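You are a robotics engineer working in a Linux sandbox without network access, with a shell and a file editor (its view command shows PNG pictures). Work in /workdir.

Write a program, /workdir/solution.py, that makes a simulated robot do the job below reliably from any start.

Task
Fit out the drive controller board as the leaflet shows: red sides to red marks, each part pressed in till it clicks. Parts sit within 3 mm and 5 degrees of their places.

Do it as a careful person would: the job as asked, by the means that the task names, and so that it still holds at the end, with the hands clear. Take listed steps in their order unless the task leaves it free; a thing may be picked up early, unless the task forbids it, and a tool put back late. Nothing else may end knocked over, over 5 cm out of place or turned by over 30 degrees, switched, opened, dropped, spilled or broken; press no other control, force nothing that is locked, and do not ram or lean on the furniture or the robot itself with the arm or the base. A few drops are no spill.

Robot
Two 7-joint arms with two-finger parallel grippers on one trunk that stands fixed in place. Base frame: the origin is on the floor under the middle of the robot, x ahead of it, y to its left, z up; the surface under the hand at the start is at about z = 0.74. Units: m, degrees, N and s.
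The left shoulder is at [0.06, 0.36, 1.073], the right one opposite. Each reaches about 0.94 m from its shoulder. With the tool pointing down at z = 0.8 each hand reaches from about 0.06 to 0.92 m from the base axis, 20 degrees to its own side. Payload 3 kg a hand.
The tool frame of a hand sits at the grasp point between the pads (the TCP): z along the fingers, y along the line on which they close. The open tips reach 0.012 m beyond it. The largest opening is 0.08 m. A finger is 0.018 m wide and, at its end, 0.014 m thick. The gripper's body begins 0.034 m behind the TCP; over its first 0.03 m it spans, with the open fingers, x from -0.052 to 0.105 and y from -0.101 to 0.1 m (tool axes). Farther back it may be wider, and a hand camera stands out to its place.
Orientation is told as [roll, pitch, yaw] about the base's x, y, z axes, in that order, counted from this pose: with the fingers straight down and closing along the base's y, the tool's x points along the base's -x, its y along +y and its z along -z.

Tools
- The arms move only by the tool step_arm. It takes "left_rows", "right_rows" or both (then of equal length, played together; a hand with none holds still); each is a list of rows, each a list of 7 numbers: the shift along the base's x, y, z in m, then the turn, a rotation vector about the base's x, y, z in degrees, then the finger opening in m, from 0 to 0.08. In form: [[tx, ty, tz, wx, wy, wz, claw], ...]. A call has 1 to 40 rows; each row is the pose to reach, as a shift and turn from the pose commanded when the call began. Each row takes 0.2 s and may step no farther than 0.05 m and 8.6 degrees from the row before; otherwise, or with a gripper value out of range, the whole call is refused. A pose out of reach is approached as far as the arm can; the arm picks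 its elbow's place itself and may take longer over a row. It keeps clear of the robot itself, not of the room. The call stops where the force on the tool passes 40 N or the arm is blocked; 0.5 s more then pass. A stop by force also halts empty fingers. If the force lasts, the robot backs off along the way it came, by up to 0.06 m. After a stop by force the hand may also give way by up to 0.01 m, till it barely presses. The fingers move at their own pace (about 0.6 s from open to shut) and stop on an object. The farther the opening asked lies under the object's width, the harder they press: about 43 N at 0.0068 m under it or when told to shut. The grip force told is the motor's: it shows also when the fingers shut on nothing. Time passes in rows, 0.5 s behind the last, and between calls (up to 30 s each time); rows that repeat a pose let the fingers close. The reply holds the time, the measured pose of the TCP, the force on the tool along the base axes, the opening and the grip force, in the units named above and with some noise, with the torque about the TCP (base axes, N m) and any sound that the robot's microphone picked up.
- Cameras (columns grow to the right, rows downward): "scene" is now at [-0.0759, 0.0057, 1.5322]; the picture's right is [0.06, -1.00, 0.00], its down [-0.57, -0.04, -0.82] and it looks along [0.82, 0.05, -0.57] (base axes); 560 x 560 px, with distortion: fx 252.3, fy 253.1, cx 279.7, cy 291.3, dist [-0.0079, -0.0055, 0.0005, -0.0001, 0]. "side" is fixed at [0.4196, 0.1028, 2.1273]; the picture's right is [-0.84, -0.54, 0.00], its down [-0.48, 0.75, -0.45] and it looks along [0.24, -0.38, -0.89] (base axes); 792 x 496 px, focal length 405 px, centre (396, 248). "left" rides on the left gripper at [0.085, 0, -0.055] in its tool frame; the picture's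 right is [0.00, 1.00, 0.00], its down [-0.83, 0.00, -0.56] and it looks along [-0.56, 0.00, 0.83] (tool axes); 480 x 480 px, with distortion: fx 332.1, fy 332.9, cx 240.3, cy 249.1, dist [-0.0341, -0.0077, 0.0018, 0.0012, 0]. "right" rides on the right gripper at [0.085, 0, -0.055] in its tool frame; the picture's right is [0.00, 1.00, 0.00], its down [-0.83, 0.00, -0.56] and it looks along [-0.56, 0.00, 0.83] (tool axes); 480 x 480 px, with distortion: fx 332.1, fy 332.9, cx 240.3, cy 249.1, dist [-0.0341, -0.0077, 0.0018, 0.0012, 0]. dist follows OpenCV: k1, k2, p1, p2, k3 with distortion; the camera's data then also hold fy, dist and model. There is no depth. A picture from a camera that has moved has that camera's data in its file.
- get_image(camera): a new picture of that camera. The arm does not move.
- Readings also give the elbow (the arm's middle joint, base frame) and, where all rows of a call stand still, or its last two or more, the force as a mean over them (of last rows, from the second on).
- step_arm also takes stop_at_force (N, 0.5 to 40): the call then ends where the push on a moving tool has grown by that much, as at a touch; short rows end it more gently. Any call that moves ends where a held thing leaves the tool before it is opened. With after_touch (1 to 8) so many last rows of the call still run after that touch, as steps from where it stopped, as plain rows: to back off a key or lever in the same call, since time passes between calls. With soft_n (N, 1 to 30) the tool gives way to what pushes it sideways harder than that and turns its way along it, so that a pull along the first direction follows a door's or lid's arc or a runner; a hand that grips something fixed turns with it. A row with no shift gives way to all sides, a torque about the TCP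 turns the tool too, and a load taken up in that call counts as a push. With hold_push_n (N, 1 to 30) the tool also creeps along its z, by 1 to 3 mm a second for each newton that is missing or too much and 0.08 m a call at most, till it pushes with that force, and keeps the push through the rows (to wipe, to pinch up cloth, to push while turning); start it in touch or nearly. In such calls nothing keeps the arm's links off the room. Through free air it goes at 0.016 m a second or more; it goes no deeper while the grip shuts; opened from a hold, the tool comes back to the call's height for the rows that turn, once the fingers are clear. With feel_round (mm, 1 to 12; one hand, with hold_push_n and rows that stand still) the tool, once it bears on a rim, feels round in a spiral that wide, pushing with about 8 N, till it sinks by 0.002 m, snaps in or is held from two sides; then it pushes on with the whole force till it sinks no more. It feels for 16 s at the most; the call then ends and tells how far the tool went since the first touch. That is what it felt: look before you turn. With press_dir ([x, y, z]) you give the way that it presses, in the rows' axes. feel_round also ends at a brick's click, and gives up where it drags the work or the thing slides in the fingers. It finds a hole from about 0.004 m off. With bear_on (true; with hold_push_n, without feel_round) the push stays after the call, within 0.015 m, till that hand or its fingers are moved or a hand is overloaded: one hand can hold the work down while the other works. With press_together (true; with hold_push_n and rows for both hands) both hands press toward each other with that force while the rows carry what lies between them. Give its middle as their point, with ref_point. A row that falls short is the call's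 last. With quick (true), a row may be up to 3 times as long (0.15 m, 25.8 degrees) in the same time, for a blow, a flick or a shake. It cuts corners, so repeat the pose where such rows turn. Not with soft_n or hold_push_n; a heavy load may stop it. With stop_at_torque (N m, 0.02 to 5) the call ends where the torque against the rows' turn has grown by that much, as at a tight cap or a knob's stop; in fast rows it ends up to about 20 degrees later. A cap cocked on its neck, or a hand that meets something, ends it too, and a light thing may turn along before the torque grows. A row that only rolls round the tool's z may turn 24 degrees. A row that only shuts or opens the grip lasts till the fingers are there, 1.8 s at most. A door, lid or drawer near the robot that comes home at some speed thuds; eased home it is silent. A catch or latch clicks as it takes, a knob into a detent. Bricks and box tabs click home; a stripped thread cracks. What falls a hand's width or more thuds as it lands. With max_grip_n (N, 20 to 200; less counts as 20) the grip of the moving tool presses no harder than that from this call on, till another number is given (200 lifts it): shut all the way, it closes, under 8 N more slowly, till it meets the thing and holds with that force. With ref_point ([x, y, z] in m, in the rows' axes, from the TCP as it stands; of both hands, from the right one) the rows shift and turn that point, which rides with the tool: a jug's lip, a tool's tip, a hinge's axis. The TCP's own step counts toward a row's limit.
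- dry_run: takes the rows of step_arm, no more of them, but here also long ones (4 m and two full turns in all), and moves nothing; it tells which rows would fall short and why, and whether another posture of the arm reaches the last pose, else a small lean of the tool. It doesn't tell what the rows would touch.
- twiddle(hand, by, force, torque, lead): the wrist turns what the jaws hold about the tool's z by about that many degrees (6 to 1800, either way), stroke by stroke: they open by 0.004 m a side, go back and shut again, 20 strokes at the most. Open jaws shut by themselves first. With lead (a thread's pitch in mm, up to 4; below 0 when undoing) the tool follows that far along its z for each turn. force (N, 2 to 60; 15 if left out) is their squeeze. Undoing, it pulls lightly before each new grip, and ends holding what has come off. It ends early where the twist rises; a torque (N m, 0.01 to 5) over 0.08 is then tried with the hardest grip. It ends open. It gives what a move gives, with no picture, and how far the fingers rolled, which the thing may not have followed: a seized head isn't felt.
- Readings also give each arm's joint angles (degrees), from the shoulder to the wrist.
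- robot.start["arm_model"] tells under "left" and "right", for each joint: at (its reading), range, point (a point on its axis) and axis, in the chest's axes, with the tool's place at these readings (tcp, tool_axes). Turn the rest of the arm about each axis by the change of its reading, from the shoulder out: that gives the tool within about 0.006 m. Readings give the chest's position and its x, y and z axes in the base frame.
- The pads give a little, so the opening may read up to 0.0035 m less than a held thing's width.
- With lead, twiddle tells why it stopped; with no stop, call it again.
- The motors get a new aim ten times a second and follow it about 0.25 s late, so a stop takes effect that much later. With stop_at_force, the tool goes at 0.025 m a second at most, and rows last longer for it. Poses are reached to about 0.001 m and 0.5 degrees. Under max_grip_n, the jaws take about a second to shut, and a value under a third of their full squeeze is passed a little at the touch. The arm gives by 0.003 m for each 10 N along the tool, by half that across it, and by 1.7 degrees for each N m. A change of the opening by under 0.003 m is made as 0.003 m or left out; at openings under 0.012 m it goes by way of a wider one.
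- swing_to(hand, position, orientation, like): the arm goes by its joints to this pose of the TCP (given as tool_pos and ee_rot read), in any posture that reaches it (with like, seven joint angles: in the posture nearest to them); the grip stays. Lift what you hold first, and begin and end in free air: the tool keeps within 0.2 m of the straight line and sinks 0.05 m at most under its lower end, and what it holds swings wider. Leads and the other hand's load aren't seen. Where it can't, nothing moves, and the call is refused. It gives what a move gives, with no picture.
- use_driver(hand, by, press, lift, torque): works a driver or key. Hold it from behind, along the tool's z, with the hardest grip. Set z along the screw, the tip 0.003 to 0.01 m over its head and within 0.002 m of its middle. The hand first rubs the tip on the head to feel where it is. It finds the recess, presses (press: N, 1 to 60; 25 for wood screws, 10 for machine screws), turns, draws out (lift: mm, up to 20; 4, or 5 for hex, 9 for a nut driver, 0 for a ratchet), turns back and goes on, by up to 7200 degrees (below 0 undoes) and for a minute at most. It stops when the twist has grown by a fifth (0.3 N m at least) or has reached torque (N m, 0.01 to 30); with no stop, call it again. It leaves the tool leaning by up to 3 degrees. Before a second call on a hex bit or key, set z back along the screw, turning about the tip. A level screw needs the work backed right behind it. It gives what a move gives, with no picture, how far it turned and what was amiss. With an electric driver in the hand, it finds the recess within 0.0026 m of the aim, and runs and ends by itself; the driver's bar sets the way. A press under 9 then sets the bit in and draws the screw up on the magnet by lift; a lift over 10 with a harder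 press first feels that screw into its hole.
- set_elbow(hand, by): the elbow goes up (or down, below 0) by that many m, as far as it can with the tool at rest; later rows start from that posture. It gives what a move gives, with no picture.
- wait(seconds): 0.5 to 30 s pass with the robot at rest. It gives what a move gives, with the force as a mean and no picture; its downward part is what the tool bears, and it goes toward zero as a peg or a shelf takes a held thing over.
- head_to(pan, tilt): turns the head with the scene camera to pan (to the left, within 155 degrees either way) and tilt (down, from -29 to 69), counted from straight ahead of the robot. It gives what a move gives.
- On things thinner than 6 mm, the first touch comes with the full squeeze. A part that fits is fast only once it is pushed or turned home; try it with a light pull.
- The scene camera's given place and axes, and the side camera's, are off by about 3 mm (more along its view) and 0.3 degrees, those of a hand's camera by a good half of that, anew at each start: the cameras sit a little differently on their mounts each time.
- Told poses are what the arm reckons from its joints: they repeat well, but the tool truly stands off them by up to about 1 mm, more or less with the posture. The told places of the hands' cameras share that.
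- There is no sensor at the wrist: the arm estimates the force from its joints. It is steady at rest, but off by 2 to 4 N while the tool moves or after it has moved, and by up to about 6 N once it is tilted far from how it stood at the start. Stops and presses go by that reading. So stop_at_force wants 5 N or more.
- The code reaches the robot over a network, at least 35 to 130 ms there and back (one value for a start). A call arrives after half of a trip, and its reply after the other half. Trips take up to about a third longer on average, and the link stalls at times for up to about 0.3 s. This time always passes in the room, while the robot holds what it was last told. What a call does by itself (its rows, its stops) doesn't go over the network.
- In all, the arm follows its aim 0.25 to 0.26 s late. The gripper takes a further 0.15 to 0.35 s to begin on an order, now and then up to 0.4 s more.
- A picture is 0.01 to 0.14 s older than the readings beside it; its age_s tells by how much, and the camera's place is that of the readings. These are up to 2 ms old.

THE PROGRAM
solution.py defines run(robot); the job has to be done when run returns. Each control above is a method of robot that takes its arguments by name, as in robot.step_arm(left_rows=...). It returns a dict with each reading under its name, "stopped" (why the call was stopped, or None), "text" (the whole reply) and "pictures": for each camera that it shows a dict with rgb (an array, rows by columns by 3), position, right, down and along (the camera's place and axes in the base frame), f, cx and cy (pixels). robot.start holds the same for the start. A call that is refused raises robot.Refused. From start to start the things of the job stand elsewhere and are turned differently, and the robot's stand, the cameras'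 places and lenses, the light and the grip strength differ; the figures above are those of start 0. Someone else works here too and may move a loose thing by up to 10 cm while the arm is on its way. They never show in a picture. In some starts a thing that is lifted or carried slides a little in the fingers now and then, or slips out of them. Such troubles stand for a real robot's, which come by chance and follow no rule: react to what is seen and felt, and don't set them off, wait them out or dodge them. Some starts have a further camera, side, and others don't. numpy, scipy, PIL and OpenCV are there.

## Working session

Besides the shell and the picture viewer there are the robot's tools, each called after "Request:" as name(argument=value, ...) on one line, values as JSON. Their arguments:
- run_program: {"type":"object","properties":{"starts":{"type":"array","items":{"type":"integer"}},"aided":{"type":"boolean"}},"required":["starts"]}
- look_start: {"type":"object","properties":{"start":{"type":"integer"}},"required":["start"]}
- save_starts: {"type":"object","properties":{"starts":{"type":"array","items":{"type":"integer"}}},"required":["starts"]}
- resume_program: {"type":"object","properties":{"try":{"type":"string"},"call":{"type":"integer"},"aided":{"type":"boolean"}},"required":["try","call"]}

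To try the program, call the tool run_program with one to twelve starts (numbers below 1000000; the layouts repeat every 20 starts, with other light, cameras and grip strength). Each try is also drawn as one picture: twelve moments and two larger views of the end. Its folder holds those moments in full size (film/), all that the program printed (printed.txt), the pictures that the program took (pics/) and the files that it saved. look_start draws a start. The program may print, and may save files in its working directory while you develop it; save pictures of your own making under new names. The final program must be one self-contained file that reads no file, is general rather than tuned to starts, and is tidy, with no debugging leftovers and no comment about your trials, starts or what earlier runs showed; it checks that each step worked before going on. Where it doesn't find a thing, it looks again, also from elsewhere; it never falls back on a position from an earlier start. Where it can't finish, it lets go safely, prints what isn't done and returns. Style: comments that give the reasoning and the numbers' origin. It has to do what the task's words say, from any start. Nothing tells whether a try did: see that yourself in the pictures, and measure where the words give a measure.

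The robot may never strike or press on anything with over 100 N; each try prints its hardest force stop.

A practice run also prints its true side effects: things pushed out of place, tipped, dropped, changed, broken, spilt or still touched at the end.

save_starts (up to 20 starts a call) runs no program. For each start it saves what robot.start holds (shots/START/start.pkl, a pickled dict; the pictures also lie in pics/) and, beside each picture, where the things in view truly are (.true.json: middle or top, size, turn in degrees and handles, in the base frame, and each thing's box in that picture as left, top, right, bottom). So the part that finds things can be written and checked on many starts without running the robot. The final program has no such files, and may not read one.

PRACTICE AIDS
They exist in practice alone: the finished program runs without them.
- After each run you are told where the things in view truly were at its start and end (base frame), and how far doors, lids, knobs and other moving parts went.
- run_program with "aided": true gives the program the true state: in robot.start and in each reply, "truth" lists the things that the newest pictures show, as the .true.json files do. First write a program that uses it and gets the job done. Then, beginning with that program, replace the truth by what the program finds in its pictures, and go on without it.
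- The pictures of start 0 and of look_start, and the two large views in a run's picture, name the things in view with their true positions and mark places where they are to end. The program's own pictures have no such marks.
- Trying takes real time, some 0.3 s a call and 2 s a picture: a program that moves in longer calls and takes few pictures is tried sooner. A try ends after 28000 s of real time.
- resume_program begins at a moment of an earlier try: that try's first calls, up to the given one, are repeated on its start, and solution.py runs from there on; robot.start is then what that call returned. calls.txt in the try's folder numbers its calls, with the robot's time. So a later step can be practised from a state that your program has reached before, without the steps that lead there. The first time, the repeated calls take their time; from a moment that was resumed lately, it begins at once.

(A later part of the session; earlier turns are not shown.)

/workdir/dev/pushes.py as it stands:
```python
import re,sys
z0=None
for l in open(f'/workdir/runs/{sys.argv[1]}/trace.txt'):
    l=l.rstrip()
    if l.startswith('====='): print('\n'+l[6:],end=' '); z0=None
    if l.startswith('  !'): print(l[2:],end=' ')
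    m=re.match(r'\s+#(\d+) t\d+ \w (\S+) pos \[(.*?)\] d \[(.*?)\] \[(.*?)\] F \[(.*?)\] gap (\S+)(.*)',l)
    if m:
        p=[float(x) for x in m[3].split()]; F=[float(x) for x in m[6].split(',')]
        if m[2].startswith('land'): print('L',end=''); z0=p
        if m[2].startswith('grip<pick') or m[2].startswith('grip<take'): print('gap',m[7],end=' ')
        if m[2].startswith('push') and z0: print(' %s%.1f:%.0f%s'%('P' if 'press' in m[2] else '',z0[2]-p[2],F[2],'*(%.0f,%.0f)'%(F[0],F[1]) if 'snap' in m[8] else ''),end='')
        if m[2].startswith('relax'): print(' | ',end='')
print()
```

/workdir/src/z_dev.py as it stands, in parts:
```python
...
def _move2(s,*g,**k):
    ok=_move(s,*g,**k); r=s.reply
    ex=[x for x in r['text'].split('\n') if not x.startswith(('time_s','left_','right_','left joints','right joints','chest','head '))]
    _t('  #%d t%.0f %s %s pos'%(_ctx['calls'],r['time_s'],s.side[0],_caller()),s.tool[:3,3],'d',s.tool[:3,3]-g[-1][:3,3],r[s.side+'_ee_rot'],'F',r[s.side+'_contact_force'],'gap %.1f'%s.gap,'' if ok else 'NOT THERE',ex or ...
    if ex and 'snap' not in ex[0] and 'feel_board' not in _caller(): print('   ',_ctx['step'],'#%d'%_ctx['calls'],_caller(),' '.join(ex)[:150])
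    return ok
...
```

```bash
cd /workdir && sed -i "s/'chest','head '))/'chest','head ','stops so far'))/" src/z_dev.py; for s in 1 2 3 4; do echo; echo "#### $s"; python dev/pushes.py 008_start$s | cut -c1-330; grep -v "grip<\|land<" runs/008_start$s/trace.txt | grep "stopped in" | cut -c1-330 | head -8; done
```

```text
#### 1

PACK #25 gap 15.1 L 7.7:1 7.9:8 8.0:14 8.2:18 9.3:23*(-6,-3) | 
MOTOR 1 #48 gap 20.4 LL 7.2:0 7.7:7 7.9:13 8.6:17*(-3,2) | 
MOTOR 2 #72 gap 20.4 LLLL 7.1:2 7.6:8 7.6:13 7.7:19 7.8:24 9.1:28*(-7,2) | 
MOTOR 3 #97 gap 20.4 LLLL 7.3:-0 8.2:4 8.4:10 8.6:16 9.6:20*(-5,2) | 
MOTOR 4 #121 gap 20.4 LLLLL 7.5:-1 8.2:4 8.4:10 9.3:13*(1,-3) | 
DRIVE 1 #145 gap 7.9 LLLL 1.7:10 1.8:14 1.9:21 2.1:27 2.2:34 | LLLL 2.2:8 2.9:14 4.2:17 4.7:22 7.4:2*(0,-3) | 
DRIVE 2 #181 gap 7.9 LLLLL 3.1:8 3.3:12 8.1:11*(-0,-1) | 
DRIVE 3 #204 gap 7.9 LLLL 2.5:7 2.6:14 4.3:16 7.7:17*(-1,-1) | 
DRIVE 4 #227 gap 7.9 LLL 3.6:5 4.0:10 5.4:14 8.2:16*(-1,1) | 
10 A #249 gap 4.1 LL 4.7:8 6.1:11 9.4:12*(2,-1) | 
15 A #270 gap 4.1 L 4.3:7 5.6:10 8.9:11*(1,0) | 
20 A #289 gap 4.1 L 3.5:8 3.8:13 8.5:11*(1,-0) | 
RADIO #308 gap 32.9 LLLL 2.5:10 2.8:14 4.5:18 6.8:21*(-2,0) | 
PROCESSOR #332 gap 44.2 LLLLL 3.1:9 5.0:12 8.0:14*(1,-1) | 
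DISPLAY #355 gap 38.6 L 2.6:10 4.2:14 7.0:17*(-4,1) | 
GYRO #374 gap 21.1 LLLLL 3.2:9 4.6:13 | L P3.5:1 P4.6:7 P5.1:12 P7.1:17*(-0,-1)
RELAY 1 #405 gap 22.1 L 2.8:12 4.8:13 5.1:19 7.9:20 10.2:25*(-5,-2) | 
RELAY 2 #426 gap 22.1 LLLLL 2.5:11 4.1:13 4.7:21 7.3:22 9.5:25*(-2,-1) | 
SPEED #451 gap 19.0 LLL 8.1:2 11.7:2 12.0:8 12.1:15 12.2:23 13.7:28*(-3,-1) | 
  #12 t29 l feel_board<calibrate pos [ 647.4 -153.   779.5] d [0.   0.56 9.43] [0.2, 0.0, -0.1] F [0.5, -1.0, -1.4] gap 0.0 NOT THERE ["stopped in row 6 (left hand): the force on the tool changed by as much as was asked; the commanded pose now lies on the row's line, as far along as the tool got"]
  #23 t53 r feel_board<calibrate pos [ 646.8 -153.9  779.9] d [-0.55  0.68 10.5 ] [0.1, 0.0, 0.0] F [-0.6, 0.5, 0.1] gap 0.0 NOT THERE ["stopped in row 6 (right hand): the force on the tool changed by as much as was asked; the commanded pose now lies on the row's line, as far along as the tool got"]
  #176 t291 l push<insert pos [712.7  30.3 791.8] d [ 2.89 -2.49 15.2 ] [-0.2, -1.3, 2.6] F [0.2, -2.6, 1.5] gap 7.9 NOT THERE ['heard: snap', 'stops so far: 1, the hardest at 40 N', 'stopped in row 3 (left hand): the force on the tool passed its limit at 40 N (the readings are from after the stop); the commanded pose is now the

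#### 2

PACK #25 gap 15.2 LLL 7.0:2 7.7:7 7.8:13 8.0:20 9.0:23*(-3,-0) | 
MOTOR 1 #50 gap 20.3 L 8.1:1 8.6:6 8.4:12 8.7:18 9.5:22*(-5,-0) | 
MOTOR 2 #74 gap 20.3 LLL 7.5:1 7.8:6 8.0:10 9.2:15*(-1,1) | 
MOTOR 3 #96 gap 20.3 LL 7.1:2 8.4:5 8.4:11 8.6:17 8.7:22 9.8:26*(1,3) | 
MOTOR 4 #119 gap 20.3 LL 7.1:0 7.8:6 7.9:10 8.1:16 8.2:22 9.3:26*(-3,2) | 
DRIVE 1 #142 gap 8.0 LLLLL 2.7:9 4.4:14 7.2:14*(-4,0) | 
DRIVE 2 #165 gap 8.0 LLLLL 2.4:10 2.8:17 4.2:19 7.5:20*(-3,0) | 
DRIVE 3 #189 gap 8.0 LLL 3.2:9 4.5:12 7.6:13*(-1,0) | 
DRIVE 4 #210 gap 8.0 LL 2.5:9 4.1:13 7.1:13*(-2,-1) | 
10 A #230 gap 4.2 LLLLLL 1.6:13 | LLL 1.9:12 2.0:17 | LLL 1.2:13 1.2:18 | LLLL 2.5:12 4.7:13 7.7:14*(-2,0) | 
15 A #279 gap 4.2 LL 3.8:8 4.9:11 8.8:13*(-0,0) | 
20 A #299 gap 4.2 LLL 3.3:8 5.3:12 8.4:10*(0,1) | 
RADIO #320 gap 0.0 gap 41.4 
RADIO #334 gap 33.0 LLL 3.0:9 3.2:15 4.6:19 7.9:19*(1,-0) | 
PROCESSOR #362 gap 44.2 LLL 2.8:9 3.3:16 4.5:20 5.0:26 8.0:2*(1,-1) | 
DISPLAY #385 gap 38.9 LL 2.8:11 4.2:15 7.2:15*(-1,-0) | 
GYRO #405 gap 20.6 LLLLL 2.3:10 2.5:17 4.3:20 | LL P3.9:1 P5.6:6 P5.9:11 P6.6:18 P8.7:20*(-0,-1)
RELAY 1 #439 gap 22.2 LLL 4.0:6 4.9:11 5.4:17 8.3:19 10.8:23*(-3,-2) | 
RELAY 2 #462 gap 22.2 LLL 3.7:8 5.1:14 5.6:19 7.2:22 10.6:23*(-2,-0) | 
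SPEED #485 gap 19.0 LLL 7.9:1 11.6:-0 12.7:6 12.8:12 12.9:20 13.7:26*(-3,-3) | 
  #12 t29 l feel_board<calibrate pos [ 635.8 -144.6  781. ] d [-0.48  0.21 11.01] [-0.2, -0.2, 0.1] F [0.6, -0.3, 0.6] gap 0.0 NOT THERE ["stopped in row 5 (left hand): the force on the tool changed by as much as was asked; the commanded pose now lies on the row's line, as far along as the tool got"]
  #23 t54 r feel_board<calibrate pos [ 639.1 -147.3  780.1] d [-0.71  0.56  9.19] [0.1, 0.0, 0.0] F [0.3, -0.9, 1.4] gap 0.0 NOT THERE ["stopped in row 6 (right hand): the force on the tool changed by as much as was asked; the commanded pose now lies on the row's line, as far along as the tool got"]
  #380 t606 l push<insert pos [676.7  22.5 786.6] d [ 3.47 -0.6  15.29] [-0.2, -0.7, -0.5] F [1.3, -0.8, 2.1] gap 44.2 NOT THERE ['heard: snap', 'stops so far: 1, the hardest at 40 N', 'stopped in row 3 (left hand): the force on the tool passed its limit at 40 N (the readings are from after the stop); the commanded pose is now t

#### 3

PACK #25 gap 15.4 L 6.6:4 6.7:10 6.9:15 8.0:20*(-0,1) | 
MOTOR 1 #47 gap 20.3 LLLL 7.4:2 7.8:8 8.1:13 8.2:19 9.2:24*(-1,3) | 
MOTOR 2 #74 gap 20.3 LLL 0.3:12 0.5:17 | 
MOTOR 2 #97 gap 20.3 LLLLLLLLLL 0.0:19 0.0:26 | LLLLLLLLLL 0.1:18 0.1:25 | LLLLLLLLLL 0.1:16 0.1:23 | LLLLLLLLLL 0.1:17 0.1:23 | LLLLLLLLLL 0.0:18 0.0:24 | LLLLLLLLLL 0.0:18 0.0:24 | 
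MOTOR 3 #203 gap 20.3 LLL 5.2:8 5.3:11 5.5:18 6.3:22*(-4,2) | 
MOTOR 4 #225 gap 20.3 LL 1.3:10 1.4:15 | LLL 1.2:12 1.3:16 | LLLL 1.1:10 1.1:14 | LLLL 7.1:2 7.4:8 7.5:13 7.6:18 7.7:24 8.5:28*(-5,3) | 
DRIVE 1 #280 gap 8.1 LL 2.9:12 4.1:15 7.2:16*(0,1) | 
DRIVE 2 #300 gap 8.1 LL 2.3:12 2.5:16 4.3:21 4.7:26 7.3:26*(-2,1) | 
DRIVE 3 #322 gap 8.1 LL 2.6:11 3.9:15 4.8:20 7.4:21*(3,0) | 
DRIVE 4 #343 gap 8.1 LLLLL 2.9:10 3.0:17 5.0:19 7.7:19*(-0,1) | 
10 A #367 gap 4.1 LLL 4.7:8 5.7:11 9.1:10*(-1,1) | 
15 A #389 gap 4.1 LLL 4.6:9 6.0:11 9.3:13*(-1,2) | 
20 A #410 gap 4.1 LLLLL 2.7:10 2.8:18 2.8:23 8.7:20*(-3,-0) | 
RADIO #434 gap 33.1 L 2.1:12 3.2:17 3.8:22 6.9:22*(-1,1) | 
PROCESSOR #455 gap 44.4 LLLLL 2.2:15 2.9:19 7.4:19*(0,2) | 
DISPLAY #478 gap 39.1 LL 1.7:11 2.1:18 3.8:24 7.3:23*(-4,2) | 
GYRO #499 gap 21.2 LLL 2.6:10 3.0:15 4.6:20 | LLL P3.3:-0 P4.5:8 P5.3:14 P5.6:20 P8.1:23*(-3,-2)
RELAY 1 #532 gap 22.3 L 3.8:8 4.9:12 5.9:18 8.4:20 10.5:23*(-3,-1) | 
RELAY 2 #553 gap 22.3 LLLLL 4.7:10 5.5:14 6.5:20 9.6:20 11.1:24*(-2,-2) | 
SPEED #578 gap 19.1 
SPEED #592 gap 19.1 LL 7.8:3 12.1:2 12.4:10 12.5:16 12.6:24 13.4:30*(-5,-4) | 
  #12 t28 l feel_board<calibrate pos [ 640.6 -150.   780.3] d [ 0.33 -0.22  8.97] [0.1, -0.1, 0.0] F [1.0, -1.5, 2.0] gap 0.0 NOT THERE ["stopped in row 5 (left hand): the force on the tool changed by as much as was asked; the commanded pose now lies on the row's line, as far along as the tool got"]
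  #23 t51 r feel_board<calibrate pos [ 640.2 -146.7  780.7] d [-0.09  0.11 10.41] [0.1, -0.1, 0.3] F [0.5, 0.5, 2.6] gap 0.0 NOT THERE ["stopped in row 5 (right hand): the force on the tool changed by as much as was asked; the commanded pose now lies on the row's line, as far along as the tool got"]
  #106 t169 l insert<do pos [752.5  -5.9 813.3] d [-0.7  -0.43  8.04] [0.1, 0.7, -0.1] F [0.6, -0.3, 2.5] gap 20.3 NOT THERE ["stopped in row 7 (left hand): the force on the tool changed by as much as was asked; the commanded pose now lies on the row's line, as far along as the tool got"]
  #586 t897 r travel<insert pos [ 674.5 -255.6  828.4] d [  38.01 -150.44    0.07] [-0.3, 0.1, -0.2] F [-2.2, 0.2, 1.6] gap 0.0 NOT THERE ['stops so far: 36, the hardest at 48 N', 'stopped in row 4 (right hand): the held thing left the tool; the commanded pose is now the measured one']

#### 4

PACK #25 gap 15.1 LLLLL 1.5:13 7.2:8*(-0,-1) | 
MOTOR 1 #49 gap 20.3 LLL 7.9:-2 8.1:3 8.3:10 9.2:14*(-1,2) | 
MOTOR 2 #74 gap 20.3 L 8.0:-0 8.8:4 8.9:10 9.1:16 10.1:20*(-2,2) | 
MOTOR 3 #95 gap 20.3 L 7.9:0 8.2:7 8.4:10 8.6:16 9.8:20*(-3,2) | 
MOTOR 4 #116 gap 20.3 
MOTOR 4 #130 gap 20.3 
DRIVE 1 #150 gap 7.8 LLLL 2.2:10 2.4:14 4.2:17 7.3:19*(-6,3) | 
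DRIVE 2 #173 gap 8.1 LLL 1.7:10 2.0:16 | L 2.2:8 2.3:13 4.0:17 4.5:21 7.7:25*(-4,2) | 
DRIVE 3 #202 gap 7.8 L 2.4:7 4.2:10 7.4:11*(-1,1) | 
DRIVE 4 #221 gap 7.8 LLLL 2.4:7 2.8:13 4.6:16 7.3:17*(-4,2) | 
10 A #244 gap 4.1 LLLLLL 2.7:10 2.7:15 2.8:23 2.9:29 3.0:37 | L 2.5:11 2.6:17 2.7:24 2.8:28 2.9:36 | L 2.4:10 2.4:17 2.5:24 2.7:30 3.4:36 | LLLLL 3.5:9 3.6:15 3.7:22 3.8:29 3.9:36 | LL 3.1:9 3.8:14 3.8:22 3.9:28 4.0:35 | LLL P0.6:7 P1.3:11 P1.9:15 P2.8:19 P4.1:24 P8.2:23*(7,-1)
15 A #326 gap 4.1 LLLL 2.5:7 2.9:15 6.4:14 7.7:18*(-4,-4) | 
20 A #349 gap 4.1 LLL 2.0:10 2.1:16 2.2:23 2.3:30 | LLLL 2.8:9 2.9:16 2.9:22 3.0:29 3.1:36 | LLLLL 2.2:9 2.3:15 | LLL 3.3:8 3.8:14 6.0:19 9.1:20*(-2,0) | 
RADIO #403 gap 32.8 L 2.2:8 2.5:13 3.1:18 5.0:21 7.6:24*(-3,4) | 
PROCESSOR #425 gap 44.1 LLL 3.0:9 3.2:15 4.9:18 7.9:20*(-5,4) | 
DISPLAY #447 gap 38.6 L 2.4:9 2.6:16 3.0:21 7.3:18*(-1,2) | 
GYRO #467 gap 20.6 LLL 2.4:11 4.1:14 5.4:19 | LLL P4.2:0 P6.0:5 P6.8:10 P7.9:15*(-3,-3)
RELAY 1 #499 gap 22.3 LLLLLL 1.8:10 2.0:16 | LLLLL 2.4:10 2.5:16 2.6:20 7.9:20 10.7:22*(-6,-3) | 
RELAY 2 #535 gap 22.0 LLLL 2.9:9 4.9:12 6.2:18 9.1:19*(-3,1) | 
SPEED #558 gap 18.8 LLLLL 7.2:1 11.5:0 11.8:6 11.9:13 12.0:21 13.0:26*(-4,-2) | 
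  #12 t29 l feel_board<calibrate pos [ 646.6 -157.4  780. ] d [-0.08  0.15 11.54] [0.1, 0.0, 0.1] F [-0.4, 1.0, -0.5] gap 0.0 NOT THERE ["stopped in row 5 (left hand): the force on the tool changed by as much as was asked; the commanded pose now lies on the row's line, as far along as the tool got"]
  #23 t53 r feel_board<calibrate pos [ 646.1 -157.5  779.7] d [0.06 0.42 9.7 ] [0.2, 0.0, 0.0] F [-1.0, -0.3, 0.5] gap 0.0 NOT THERE ["stopped in row 6 (right hand): the force on the tool changed by as much as was asked; the commanded pose now lies on the row's line, as far along as the tool got"]
  #124 t203 l travel<insert pos [807.1  44.6 837.8] d [ 50.87 138.8    0.49] [-0.1, -15.8, 0.9] F [0.0, 1.0, -0.4] gap 0.0 NOT THERE ['stopped in row 4 (left hand): the held thing left the tool; the commanded pose is now the measured one']
  #144 t236 l travel<insert pos [757.9 -89.6 837.2] d [ 1.9   4.99 -0.09] [0.2, -15.7, 0.9] F [-0.7, 1.1, -0.7] gap 0.0 NOT THERE ['stopped in row 8 (left hand): the held thing left the tool; the commanded pose is now the measured one']
```

```bash
cd /workdir && awk '/===== MOTOR 2/,/===== MOTOR 3/' runs/008_start3/trace.txt | grep -v "land<" | cut -c1-210 | head -75; head -c 1200 runs/008_start3/printed.txt
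```

```text
===== MOTOR 2 #74
  SIGHT green terminal block [ -0.    -0.   -90.   824.99 145.63 752.51]
  #75 t128 l travel<pick pos [823.7 146.4 831.7] d [-0.81  0.77  0.58] [-0.1, -3.9, -0.1] F [-1.2, -0.1, -0.3] gap 49.9  
  #76 look 17 pick<do
  MATCH green terminal block pick<do 0.97 [ -0.    -0.   -90.   824.99 146.33 752.51]
  FIT green terminal block pick<do [17] d [ 0.62 -0.   -0.05 -0.   -0.08  0.02] sup 0.85 at [824.91 146.33 752.53]
  #77 t130 l pick<do pos [824.  146.2 802.5] d [-0.42 -0.13  0.36] [-0.1, -3.9, -0.1] F [1.8, 0.2, 0.3] gap 29.0  
  #78 t132 l pick<do pos [824.3 146.3 776.8] d [-0.12 -0.03  0.66] [-0.1, -3.9, -0.1] F [-0.7, 0.7, 1.9] gap 29.0  
  #79 look 18 pick<do
  FIT green terminal block pick<do [17, 18] d [ 0.81 -0.   -0.05 -0.02 -0.   -0.01] sup 0.77 at [824.99 146.35 752.5 ]
  #80 t133 l grip<pick pos [824.3 146.3 777. ] d [-0.12 -0.03  0.86] [-0.1, -4.0, -0.1] F [-0.8, 0.8, 2.2] gap 20.3  
  #81 t134 l pick<do pos [824.3 146.4 790.5] d [-0.12  0.07  0.36] [-0.1, -3.9, -0.1] F [-1.0, 1.1, 0.0] gap 20.3  
  #82 t136 l travel<insert pos [751.4  -5.1 837.6] d [-0.46 -0.43  0.46] [-0.2, -3.3, -0.1] F [2.7, 2.1, 0.8] gap 20.3  
  #83 t139 l insert<do pos [751.8  -4.7 806.9] d [-0.14 -0.    0.26] [-0.2, -3.2, -0.1] F [2.0, -0.5, 2.3] gap 20.3  
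  #84 look 19 measure<insert
  MATCH BOARD measure<insert 0.32 [  0.07  -0.17 -90.07 692.22 -54.66 768.52]
  FIT BOARD measure<insert [19] d [-0.01 -0.04 -0.04 -0.12  0.03 -0.09] sup 0.86 at [692.26 -54.55 768.43]
  FIT green terminal block measure<insert [19] d [ 0.21 -0.04  0.01 -0.05 -0.09 -0.02] sup 0.50 at [ 1.12  0.05 24.5 ]
  #88 t145 l push<insert pos [752.9  -5.2 802.7] d [ 0.7 -0.5  7.2] [-0.2, -3.3, -0.1] F [-0.4, 1.5, 11.8] gap 0.0  
  #89 t147 l push<insert pos [752.6  -5.1 802.5] d [ 2.08 -1.29 11.  ] [-0.4, -3.5, -0.1] F [-0.3, 0.8, 16.9] gap 0.0  
  #90 t148 l relax<insert pos [752.6  -5.1 803. ] d [0.  0.  0.5] [-0.3, -3.4, -0.1] F [1.2, -0.2, 1.6] gap 0.0  
  #91 t149 l insert<do pos [752.2  -5.  806.5] d [-0.   -0.34 -0.01] [-0.3, -3.4, -0.1] F [1.9, -0.5, -0.4] gap 0.0  
  #92 look 20 run<run
  #93 t150 l run<run pos [751.8  -4.7 846.6] d [-0.4  -0.04  0.09] [-0.3, -3.3, -0.1] F [1.3, 0.5, 0.9] gap 0.0  
  #94 t152 l travel<look_at pos [697.9  -4.5 899.2] d [-0.55  0.16  0.77] [0.2, -0.2, -0.1] F [0.0, -1.5, -0.2] gap 79.8  
  #95 look 21 look_at<run
  #96 t153 l travel<look_at pos [550.9 -40.2 998.4] d [-0.35 -0.2  -0.03] [0.0, 0.0, -0.1] F [1.3, -0.4, 1.3] gap 79.8  
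  #97 look 22 look_at<find_board
  MATCH BOARD find_board<run 0.81 [  0.     0.   -88.   694.   -54.   768.43]
  MATCH BOARD find_board<run 0.83 [  0.     0.   -90.   692.   -56.   768.43]
  FIT BOARD find_board<run [22] d [ 0.36  0.01 -0.05 -0.58  0.8  -0.25] sup 0.89 at [692.8  -55.42 768.18]
===== MOTOR 2 #97
  SIGHT green terminal block [ -0.    -0.   -90.   824.99 187.83 752.51]
  #98 t159 l travel<pick pos [824.6 187.8 830.5] d [-0.39 -0.03 -0.01] [0.0, 0.2, -0.2] F [-0.3, 1.4, 0.5] gap 49.9  
  #99 look 23 pick<do
  MATCH green terminal block pick<do 0.96 [ -0.    -0.   -90.   824.29 187.83 752.51]
  FIT green terminal block pick<do [23] d [ 0.68  0.   -0.05 -0.35  0.57  0.02] sup 0.84 at [824.87 188.18 752.53]
  #100 t160 l pick<do pos [824.9 188.  801.6] d [ 0.03 -0.18  0.07] [0.0, 0.1, -0.2] F [2.5, 0.6, -2.1] gap 28.7  
  #101 t162 l pick<do pos [825.  187.8 775.8] d [ 0.13 -0.38  0.27] [0.0, 0.1, -0.2] F [-0.4, 0.1, 3.3] gap 28.7  
  #102 look 24 pick<do
  FIT green terminal block pick<do [23, 24] d [ 0.87 -0.    0.01 -0.4   0.57  0.18] sup 0.75 at [824.86 188.23 752.69]
  #103 t164 l grip<pick pos [825.  187.8 775.9] d [ 0.13 -0.38  0.37] [0.0, 0.1, -0.2] F [-0.4, -0.1, 3.2] gap 20.3  
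  #104 t165 l pick<do pos [824.6 187.6 789.3] d [-0.27 -0.58 -0.23] [0.0, 0.1, -0.2] F [1.8, 0.3, -1.1] gap 20.3  
  #105 t167 l travel<insert pos [753.2  -5.  836.1] d [0.19 0.48 0.34] [0.2, 0.6, -0.1] F [-0.2, 1.3, -1.1] gap 20.3  
  #106 t169 l insert<do pos [752.5  -5.9 813.3] d [-0.7  -0.43  8.04] [0.1, 0.7, -0.1] F [0.6, -0.3, 2.5] gap 20.3 NOT THERE ["stopped in row 7 (left hand): the force on the tool changed by as much as was asked
  #107 look 25 measure<insert
  MATCH BOARD measure<insert 0.25 [  0.28  -0.27 -90.05 692.8  -55.42 768.18]
  FIT BOARD measure<insert [25] d [-0.06 -0.06  0.   -0.64 -0.39  0.04] sup 0.85 at [692.41 -54.78 768.22]
  FIT green terminal block measure<insert [25] d [-0.03 -0.03  0.   -0.09  0.05  0.03] sup 0.45 at [ 0.05  0.09 23.18]
  #118 t190 l push<insert pos [756.7  -4.6 810.6] d [ 1.03 -0.59  7.5 ] [-0.4, -0.7, 0.2] F [1.6, -2.1, 19.1] gap 20.3  ['stops so far: 7, the hardest at 43 N']
  #119 t191 l push<insert pos [756.8  -4.7 810.6] d [ 1.73 -1.01 11.5 ] [-0.4, -0.7, 0.2] F [-1.4, -0.7, 25.5] gap 20.3  ['stops so far: 7, the hardest at 43 N']
  #120 t193 l relax<insert pos [756.7  -4.7 810.6] d [-0.1  0.   0. ] [-0.4, -0.8, 0.1] F [3.7, -2.9, 8.9] gap 20.3  ['stops so far: 7, the hardest at 43 N']
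  #121 t194 l insert<do pos [755.4  -4.6 810.3] d [2.61 0.3  5.13] [-0.1, 0.0, 0.2] F [7.4, -2.6, 15.2] gap 20.3 NOT THERE ['stops so far: 7, the hardest at 43 N']
  #122 look 26 measure<insert
  MATCH BOARD measure<insert 0.31 [  0.19  -0.27 -90.05 692.41 -54.78 768.22]
  FIT BOARD measure<insert [26] d [-0.04 -0.02 -0.02 -0.23 -0.09  0.12] sup 0.85 at [692.32 -54.55 768.34]
  FIT green terminal block measure<insert [26] d [-0.01  0.   -0.   -0.01 -0.04 -0.01] sup 0.18 at [ 0.08  0.1  23.19]
  #133 t214 l push<insert pos [756.6  -5.3 809.8] d [ 1.13 -0.59  7.4 ] [-0.3, -0.5, 0.2] F [0.0, 1.1, 18.1] gap 20.3  ['stops so far: 14, the hardest at 48 N']
  #134 t216 l push<insert pos [756.7  -5.4 809.8] d [ 1.82 -1.   11.4 ] [-0.3, -0.6, 0.2] F [-2.9, 2.6, 24.6] gap 20.3  ['stops so far: 14, the hardest at 48 N']
  #135 t217 l relax<insert pos [756.6  -5.4 809.9] d [-0.1  0.   0.1] [-0.3, -0.7, 0.2] F [1.4, 1.4, 8.5] gap 20.3  ['stops so far: 14, the hardest at 48 N']
  #136 t218 l insert<do pos [754.8  -5.1 809.9] d [ 2.03 -0.41  4.66] [-0.3, 0.1, 0.1] F [5.1, -0.1, 12.3] gap 20.3 NOT THERE ['stops so far: 14, the hardest at 48 N']
  #137 look 27 measure<insert
  MATCH BOARD measure<insert 0.30 [  0.15  -0.25 -90.07 692.32 -54.55 768.34]
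  FIT BOARD measure<insert [27] d [-0.03 -0.03 -0.04  0.21 -0.4  -0.  ] sup 0.83 at [691.92 -54.76 768.33]
  FIT green terminal block measure<insert [27] d [-0.04  0.01 -0.    0.01  0.04  0.02] sup 0.11 at [ 0.04  0.09 23.18]
  #148 t238 l push<insert pos [756.6  -5.8 809.7] d [ 1.03 -0.59  7.4 ] [-0.4, -0.6, -0.1] F [-1.0, 1.6, 16.4] gap 20.3  ['stops so far: 20, the hardest at 48 N']
  #149 t239 l push<insert pos [756.8  -5.9 809.7] d [ 1.82 -1.   11.4 ] [-0.4, -0.6, -0.1] F [-3.8, 3.1, 22.8] gap 20.3  ['stops so far: 20, the hardest at 48 N']
  #150 t241 l relax<insert pos [756.8  -5.9 809.7] d [0. 0. 0.] [-0.4, -0.6, -0.1] F [1.4, 1.1, 6.3] gap 20.3  ['stops so far: 20, the hardest at 48 N']
  #151 t242 l insert<do pos [755.   -5.2 809.8] d [ 2.63 -0.29  4.64] [-0.2, 0.2, 0.0] F [3.5, -1.5, 12.0] gap 20.3 NOT THERE ['stops so far: 20, the hardest at 48 N']
  #152 look 28 measure<insert
  MATCH BOARD measure<insert 0.32 [  0.1   -0.25 -90.1  691.92 -54.76 768.33]
  FIT BOARD measure<insert [28] d [-0.03 -0.01  0.06  0.2   0.11  0.26] sup 0.83 at [692.03 -54.95 768.59]
  FIT green terminal block measure<insert [28] d [ 0.01 -0.    0.   -0.01  0.    0.  ] sup 0.07 at [ 0.04  0.1  23.18]
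  #163 t261 l push<insert pos [755.   -6.1 809.5] d [ 1.03 -0.59  7.4 ] [-0.5, -0.4, -0.1] F [-1.8, 0.2, 17.0] gap 20.3  ['stops so far: 26, the hardest at 48 N']
  #164 t262 l push<insert pos [755.2  -6.2 809.5] d [ 1.81 -1.   11.4 ] [-0.4, -0.4, -0.1] F [-4.8, 1.9, 23.3] gap 20.3  ['stops so far: 26, the hardest at 48 N']
    MOTOR 2 #87 land<insert stopped in row 5 (left hand): the held thing left the tool; the commanded pose is now the measured one
MOTOR 2 SETBACK it slipped out
    MOTOR 2 #106 insert<do stopped in row 7 (left hand): the force on the tool changed by as much as was asked; the commanded pose now lies on the row's line, as far along as th
    MOTOR 2 #110 land<insert stops so far: 1, the hardest at 42 N
    MOTOR 2 #111 land<insert stops so far: 2, the hardest at 43 N stopped in row 4 (left hand): the force on the tool passed its limit at 43 N (the readings are from after the sto
    MOTOR 2 #112 land<insert stops so far: 2, the hardest at 43 N
    MOTOR 2 #113 land<insert stops so far: 3, the hardest at 43 N stopped in row 2 (left hand): the force on the tool passed its limit at 41 N (the readings are from after the sto
    MOTOR 2 #114 land<insert stops so far: 4, the hardest at 43 N stopped in row 9 (left hand): the force on the tool passed its limit at 41 N (the readings are from after the sto
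    MOTOR 2 #115 land<insert stops so far: 5, the hardest at 43 N stopped in row 8 (left hand): the force on the tool passed its limit at 43 N (the readings are from after the sto
    MOTO
```

```bash
cd /workdir && awk '/===== MOTOR 4/,/===== DRIVE 1/' runs/008_start4/trace.txt | cut -c1-200;  awk '/===== SPEED/,/xxx/' runs/008_start3/trace.txt | cut -c1-200 | head -42
```

```text
===== MOTOR 4 #116
  SIGHT green terminal block [ -0.    -0.   -90.   827.29  95.64 751.91]
  #117 t195 l travel<pick pos [825.3  95.2 832.5] d [-0.06 -0.44  0.38] [-0.1, -16.3, -0.2] F [-0.5, 1.1, -1.1] gap 49.9  
  #118 look 25 pick<do
  MATCH green terminal block pick<do 0.96 [ -0.    -0.   -90.   827.29  95.64 751.91]
  FIT green terminal block pick<do [25] d [ 0.85 -0.    1.05 -0.23  0.54  0.04] sup 0.84 at [827.84  95.87 751.95]
  #119 t196 l pick<do pos [825.3  96.1 803. ] d [-0.61  0.26 -0.16] [-0.1, -16.2, 0.8] F [-0.1, 1.4, -0.4] gap 29.0  
  #120 t198 l pick<do pos [825.6  95.7 777.3] d [-0.31 -0.14  0.14] [-0.1, -16.3, 0.8] F [-0.3, 1.0, -0.6] gap 29.0  
  #121 look 26 pick<do
  FIT green terminal block pick<do [25, 26] d [ 1.05 -0.    1.   -0.27  0.35  0.31] sup 0.78 at [827.64  95.9  752.22]
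  #122 t200 l grip<pick pos [825.6  95.7 777.3] d [-0.31 -0.14  0.14] [-0.1, -16.3, 0.8] F [-0.4, 1.0, -0.5] gap 20.3  
  #123 t201 l pick<do pos [825.7  95.4 791.6] d [-0.21 -0.44  0.44] [-0.1, -16.2, 0.8] F [0.2, 0.2, -1.8] gap 20.3  
  #124 t203 l travel<insert pos [807.1  44.6 837.8] d [ 50.87 138.8    0.49] [-0.1, -15.8, 0.9] F [0.0, 1.0, -0.4] gap 0.0 NOT THERE ['stopped in row 4 (left hand): the held thing left the tool; the c
  #125 look 27 run<run
  #126 t204 l run<run pos [807.   44.2 878. ] d [-0.1 -0.4  0.2] [-0.1, -15.9, 0.8] F [-0.2, -0.8, -0.3] gap 0.0  
  #127 t206 l travel<look_at pos [753.5  45.  898.9] d [0.15 0.4  0.76] [-0.3, 0.0, -0.2] F [0.1, 0.1, -0.3] gap 80.0  
  #128 look 28 look_at<run
  #129 t208 l travel<look_at pos [551.1 -39.7 998.1] d [-0.15  0.3  -0.04] [-0.2, 0.0, -0.2] F [-0.1, 0.4, -1.7] gap 80.0  
  #130 look 29 look_at<find_board
  MATCH BOARD find_board<run 0.82 [  0.     0.   -88.   697.5  -64.5  768.14]
  MATCH BOARD find_board<run 0.83 [  0.     0.   -88.   697.5  -66.5  768.14]
  FIT BOARD find_board<run [29] d [ 0.11  0.01 -1.08 -1.   -0.39 -0.12] sup 0.91 at [697.07 -65.51 768.02]
===== MOTOR 4 #130
  #131 t214 l travel<park pos [500.3 360.7 968.2] d [0.3  0.7  0.18] [0.0, -0.1, 0.1] F [-0.6, 0.1, -0.1] gap 80.0  
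  #132 t216 r travel<look_at pos [ 586.3 -280.9  897.8] d [-0.48  0.55 -0.22] [0.0, 0.1, -0.1] F [-1.5, -0.6, 0.6] gap 79.8  
  #133 look 30 look_at<survey
  SURVEY 4s 57
  #134 t220 r travel<park pos [ 500.2 -359.4  967.3] d [ 0.2   0.6  -0.72] [0.1, 0.0, -0.2] F [-0.9, 0.1, -0.4] gap 79.8  
  #135 t222 l travel<look_at pos [579.7 148.7 898.2] d [-0.18  0.2   0.18] [0.1, -0.1, 0.1] F [-1.1, -0.4, -0.3] gap 80.0  
  #136 look 31 look_at<survey
  SURVEY 4s 65
  SIGHT green terminal block [ -0.    -0.   -95.   827.19  95.04 752.02]
  #137 t227 l travel<pick pos [825.3  95.5 832. ] d [ 0.03  0.29 -0.23] [0.2, -15.7, -5.3] F [0.9, 1.2, -1.1] gap 49.9  
  #138 look 32 pick<do
  MATCH green terminal block pick<do 0.96 [ -0.    -0.   -91.   826.49  96.44 752.02]
  FIT green terminal block pick<do [32] d [ 0.56 -0.    1.4   0.04  0.06  0.02] sup 0.87 at [826.55  96.4  752.03]
  #139 t229 l pick<do pos [824.6  96.8 803.5] d [-0.02  0.41  0.26] [0.1, -16.1, 0.3] F [-1.0, 0.6, -0.1] gap 29.0  
  #140 t231 l pick<do pos [824.8  96.4 777.5] d [0.18 0.01 0.26] [0.1, -16.1, 0.3] F [-0.2, 0.6, -1.1] gap 29.0  
  #141 look 33 pick<do
  FIT green terminal block pick<do [32, 33] d [ 0.49 -0.    1.55  0.09 -0.06  0.13] sup 0.56 at [826.43  96.35 752.15]
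  #142 t233 l grip<pick pos [824.7  96.3 777.3] d [ 0.08 -0.09  0.06] [0.1, -16.1, 0.3] F [-0.5, 0.7, -1.0] gap 20.3  
  #143 t234 l pick<do pos [824.6  96.6 790.9] d [-0.02  0.21 -0.34] [0.1, -16.1, 0.3] F [0.2, 0.8, -0.4] gap 20.3  
  #144 t236 l travel<insert pos [757.9 -89.6 837.2] d [ 1.9   4.99 -0.09] [0.2, -15.7, 0.9] F [-0.7, 1.1, -0.7] gap 0.0 NOT THERE ['stopped in row 8 (left hand): the held thing left the tool; the comm
  #145 look 34 run<run
  #146 t237 l run<run pos [758.2 -89.3 877.5] d [0.3 0.3 0.3] [0.1, -15.7, 0.9] F [-0.4, -0.4, -2.1] gap 0.0  
  #147 t239 l travel<look_at pos [703.7 -89.  898.2] d [-0.45  0.6   0.18] [-0.1, 0.0, -0.1] F [-0.1, 0.4, -0.9] gap 80.0  
  #148 look 35 look_at<run
  #149 t241 l travel<look_at pos [550.6 -40.  998.5] d [-0.65  0.    0.48] [-0.1, -0.1, -0.1] F [0.4, -0.3, -1.0] gap 80.0  
  #150 look 36 look_at<find_board
  MATCH BOARD find_board<run 0.80 [  0.     0.   -88.   697.5  -64.5  768.02]
  MATCH BOARD find_board<run 0.82 [  0.     0.   -88.   697.5  -66.5  768.02]
  FIT BOARD find_board<run [36] d [ 0.18 -0.06 -1.11 -0.67 -0.13  0.63] sup 0.91 at [697.35 -65.84 768.65]
===== DRIVE 1 #150
===== SPEED #578
  SIGHT knob [   0.      0.    -10.    686.65 -299.99  751.87]
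  #579 t890 r travel<pick pos [ 686.2 -299.5  822.5] d [-0.45  0.49 -0.37] [-0.2, 0.2, -0.2] F [-0.2, 0.2, 1.7] gap 49.9  ['stops so far: 36, the hardest at 48 N']
  #580 look 99 pick<do
  MATCH knob pick<do 0.95 [   0.      0.    -90.    687.35 -299.99  751.87]
  FIT knob pick<do [99] d [-0.    0.    0.   -0.02 -0.15 -0.01] sup 0.91 at [ 687.2  -299.97  751.85]
  #581 t891 r pick<do pos [ 686.7 -299.6  793.8] d [-0.5   0.37 -0.05] [-0.2, 0.2, -0.2] F [0.3, 0.4, 0.2] gap 27.0  ['stops so far: 36, the hardest at 48 N']
  #582 t893 r pick<do pos [ 686.6 -299.3  767.5] d [-0.6   0.67 -0.35] [-0.1, 0.2, -0.2] F [0.6, 0.3, 0.4] gap 27.0  ['stops so far: 36, the hardest at 48 N']
  #583 look 100 pick<do
  FIT knob pick<do [99, 100] d [ 0.    0.   -0.   -0.16 -0.14 -0.12] sup 0.89 at [ 687.21 -299.83  751.74]
  #584 t895 r grip<pick pos [ 686.5 -299.3  767.4] d [-0.7   0.67 -0.45] [-0.1, 0.2, -0.2] F [0.5, 0.2, 0.4] gap 19.1  ['stops so far: 36, the hardest at 48 N']
  #585 t896 r pick<do pos [ 686.6 -299.4  781.4] d [-0.6   0.57 -0.45] [-0.2, 0.2, -0.2] F [0.2, 1.2, 0.8] gap 19.1  ['stops so far: 36, the hardest at 48 N']
  #586 t897 r travel<insert pos [ 674.5 -255.6  828.4] d [  38.01 -150.44    0.07] [-0.3, 0.1, -0.2] F [-2.2, 0.2, 1.6] gap 0.0 NOT THERE ['stops so far: 36, the hardest at 48 N', 'stopped in row 4 (r
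  #587 look 101 run<run
  #588 t898 r run<run pos [ 675.1 -254.8  868.1] d [ 0.6  0.8 -0.3] [-0.2, 0.1, -0.2] F [0.9, 0.3, 1.7] gap 0.0  ['stops so far: 36, the hardest at 48 N']
  #589 t899 r travel<look_at pos [ 620.4 -255.5  898.4] d [-0.35  0.1  -0.47] [-0.1, -0.1, 0.0] F [-0.4, 1.2, 1.2] gap 80.0  ['stops so far: 36, the hardest at 48 N']
  #590 look 102 look_at<run
  #591 t901 r travel<look_at pos [551.4 -39.  998.8] d [ 0.15  1.   -0.07] [-0.1, -0.1, 0.0] F [-0.5, 1.1, 1.4] gap 80.0  ['stops so far: 36, the hardest at 48 N']
  #592 look 103 look_at<find_board
  MATCH BOARD find_board<run 0.54 [  0.     0.   -88.   694.   -54.   768.87]
  MATCH BOARD find_board<run 0.55 [  0.     0.   -90.   692.   -54.   768.87]
  FIT BOARD find_board<run [103] d [ 0.29 -0.03  0.16  1.3  -0.72 -0.13] sup 0.84 at [691.28 -55.3  768.74]
===== SPEED #592
  #593 t907 r travel<look_at pos [ 688.3 -270.   898.8] d [0.17 0.16 0.06] [-0.1, 0.0, 0.0] F [0.1, 0.1, 0.4] gap 80.0  ['stops so far: 36, the hardest at 48 N']
  #594 look 104 look_at<survey
  SURVEY 3s 54
  SIGHT knob [   0.      0.    -10.    687.05 -299.78  751.74]
  #595 t909 r travel<pick pos [ 687.2 -299.7  822.7] d [ 0.15  0.08 -0.04] [0.0, 0.0, 0.0] F [-0.3, 0.8, 1.3] gap 49.9  ['stops so far: 36, the hardest at 48 N']
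  #596 look 105 pick<do
  MATCH knob pick<do 0.94 [   0.      0.    -90.    687.75 -299.78  751.74]
  FIT knob pick<do [105] d [-0.   -0.    0.   -0.29 -0.2  -0.01] sup 0.92 at [ 687.55 -299.49  751.72]
  #597 t910 r pick<do pos [ 687.5 -298.8  793.3] d [-0.05  0.69 -0.42] [0.0, 0.0, 0.1] F [-0.3, -0.3, 0.7] gap 27.0  ['stops so far: 36, the hardest at 48 N']
  #598 t912 r pick<do pos [ 687.8 -298.9  767.7] d [ 0.25  0.59 -0.02] [0.0, 0.0, 0.0] F [-0.4, 0.5, 1.2] gap 27.0  ['stops so far: 36, the hardest at 48 N']
  #599 look 106 pick<do
  FIT knob pick<do [105, 106] d [ 0.    0.   -0.   -0.26 -0.21 -0.09] sup 0.90 at [ 687.55 -299.52  751.65]
  #600 t914 r grip<pick pos [ 687.8 -298.9  767.8] d [0.25 0.59 0.08] [0.0, 0.0, 0.0] F [-0.4, 0.5, 1.4] gap 19.1  ['stops so far: 36, the hardest at 48 N']
  #601 t915 r pick<do pos [ 687.6 -299.2  781.6] d [ 0.05  0.29 -0.12] [0.0, 0.1, 0.0] F [-0.4, 0.0, 0.3] gap 19.7  ['stops so far: 36, the hardest at 48 N']
  #602 t917 r travel<insert pos [ 637.9 -105.2  828.9] d [-0.46  0.22  0.26] [-0.1, 0.0, 0.0] F [0.5, 0.6, 0.6] gap 19.1  ['stops so far: 36, the hardest at 48 N']
  #603 t918 r insert<do pos [ 638.2 -105.   809.8] d [-0.26  0.43 -0.34] [-0.1, -0.4, 0.0] F [-0.5, 0.5, 1.0] gap 19.1  ['stops so far: 36, the hardest at 48 N']
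  #604 look 107 measure<insert
  MATCH BOARD measure<insert 0.27 [  0.21  -0.25 -89.84 690.08 -54.1  768.74]
  FIT BOARD measure<insert [107] d [-0.03  0.02  0.03 -0.64 -0.66 -0.07] sup 0.76 at [690.62 -54.66 768.66]
```

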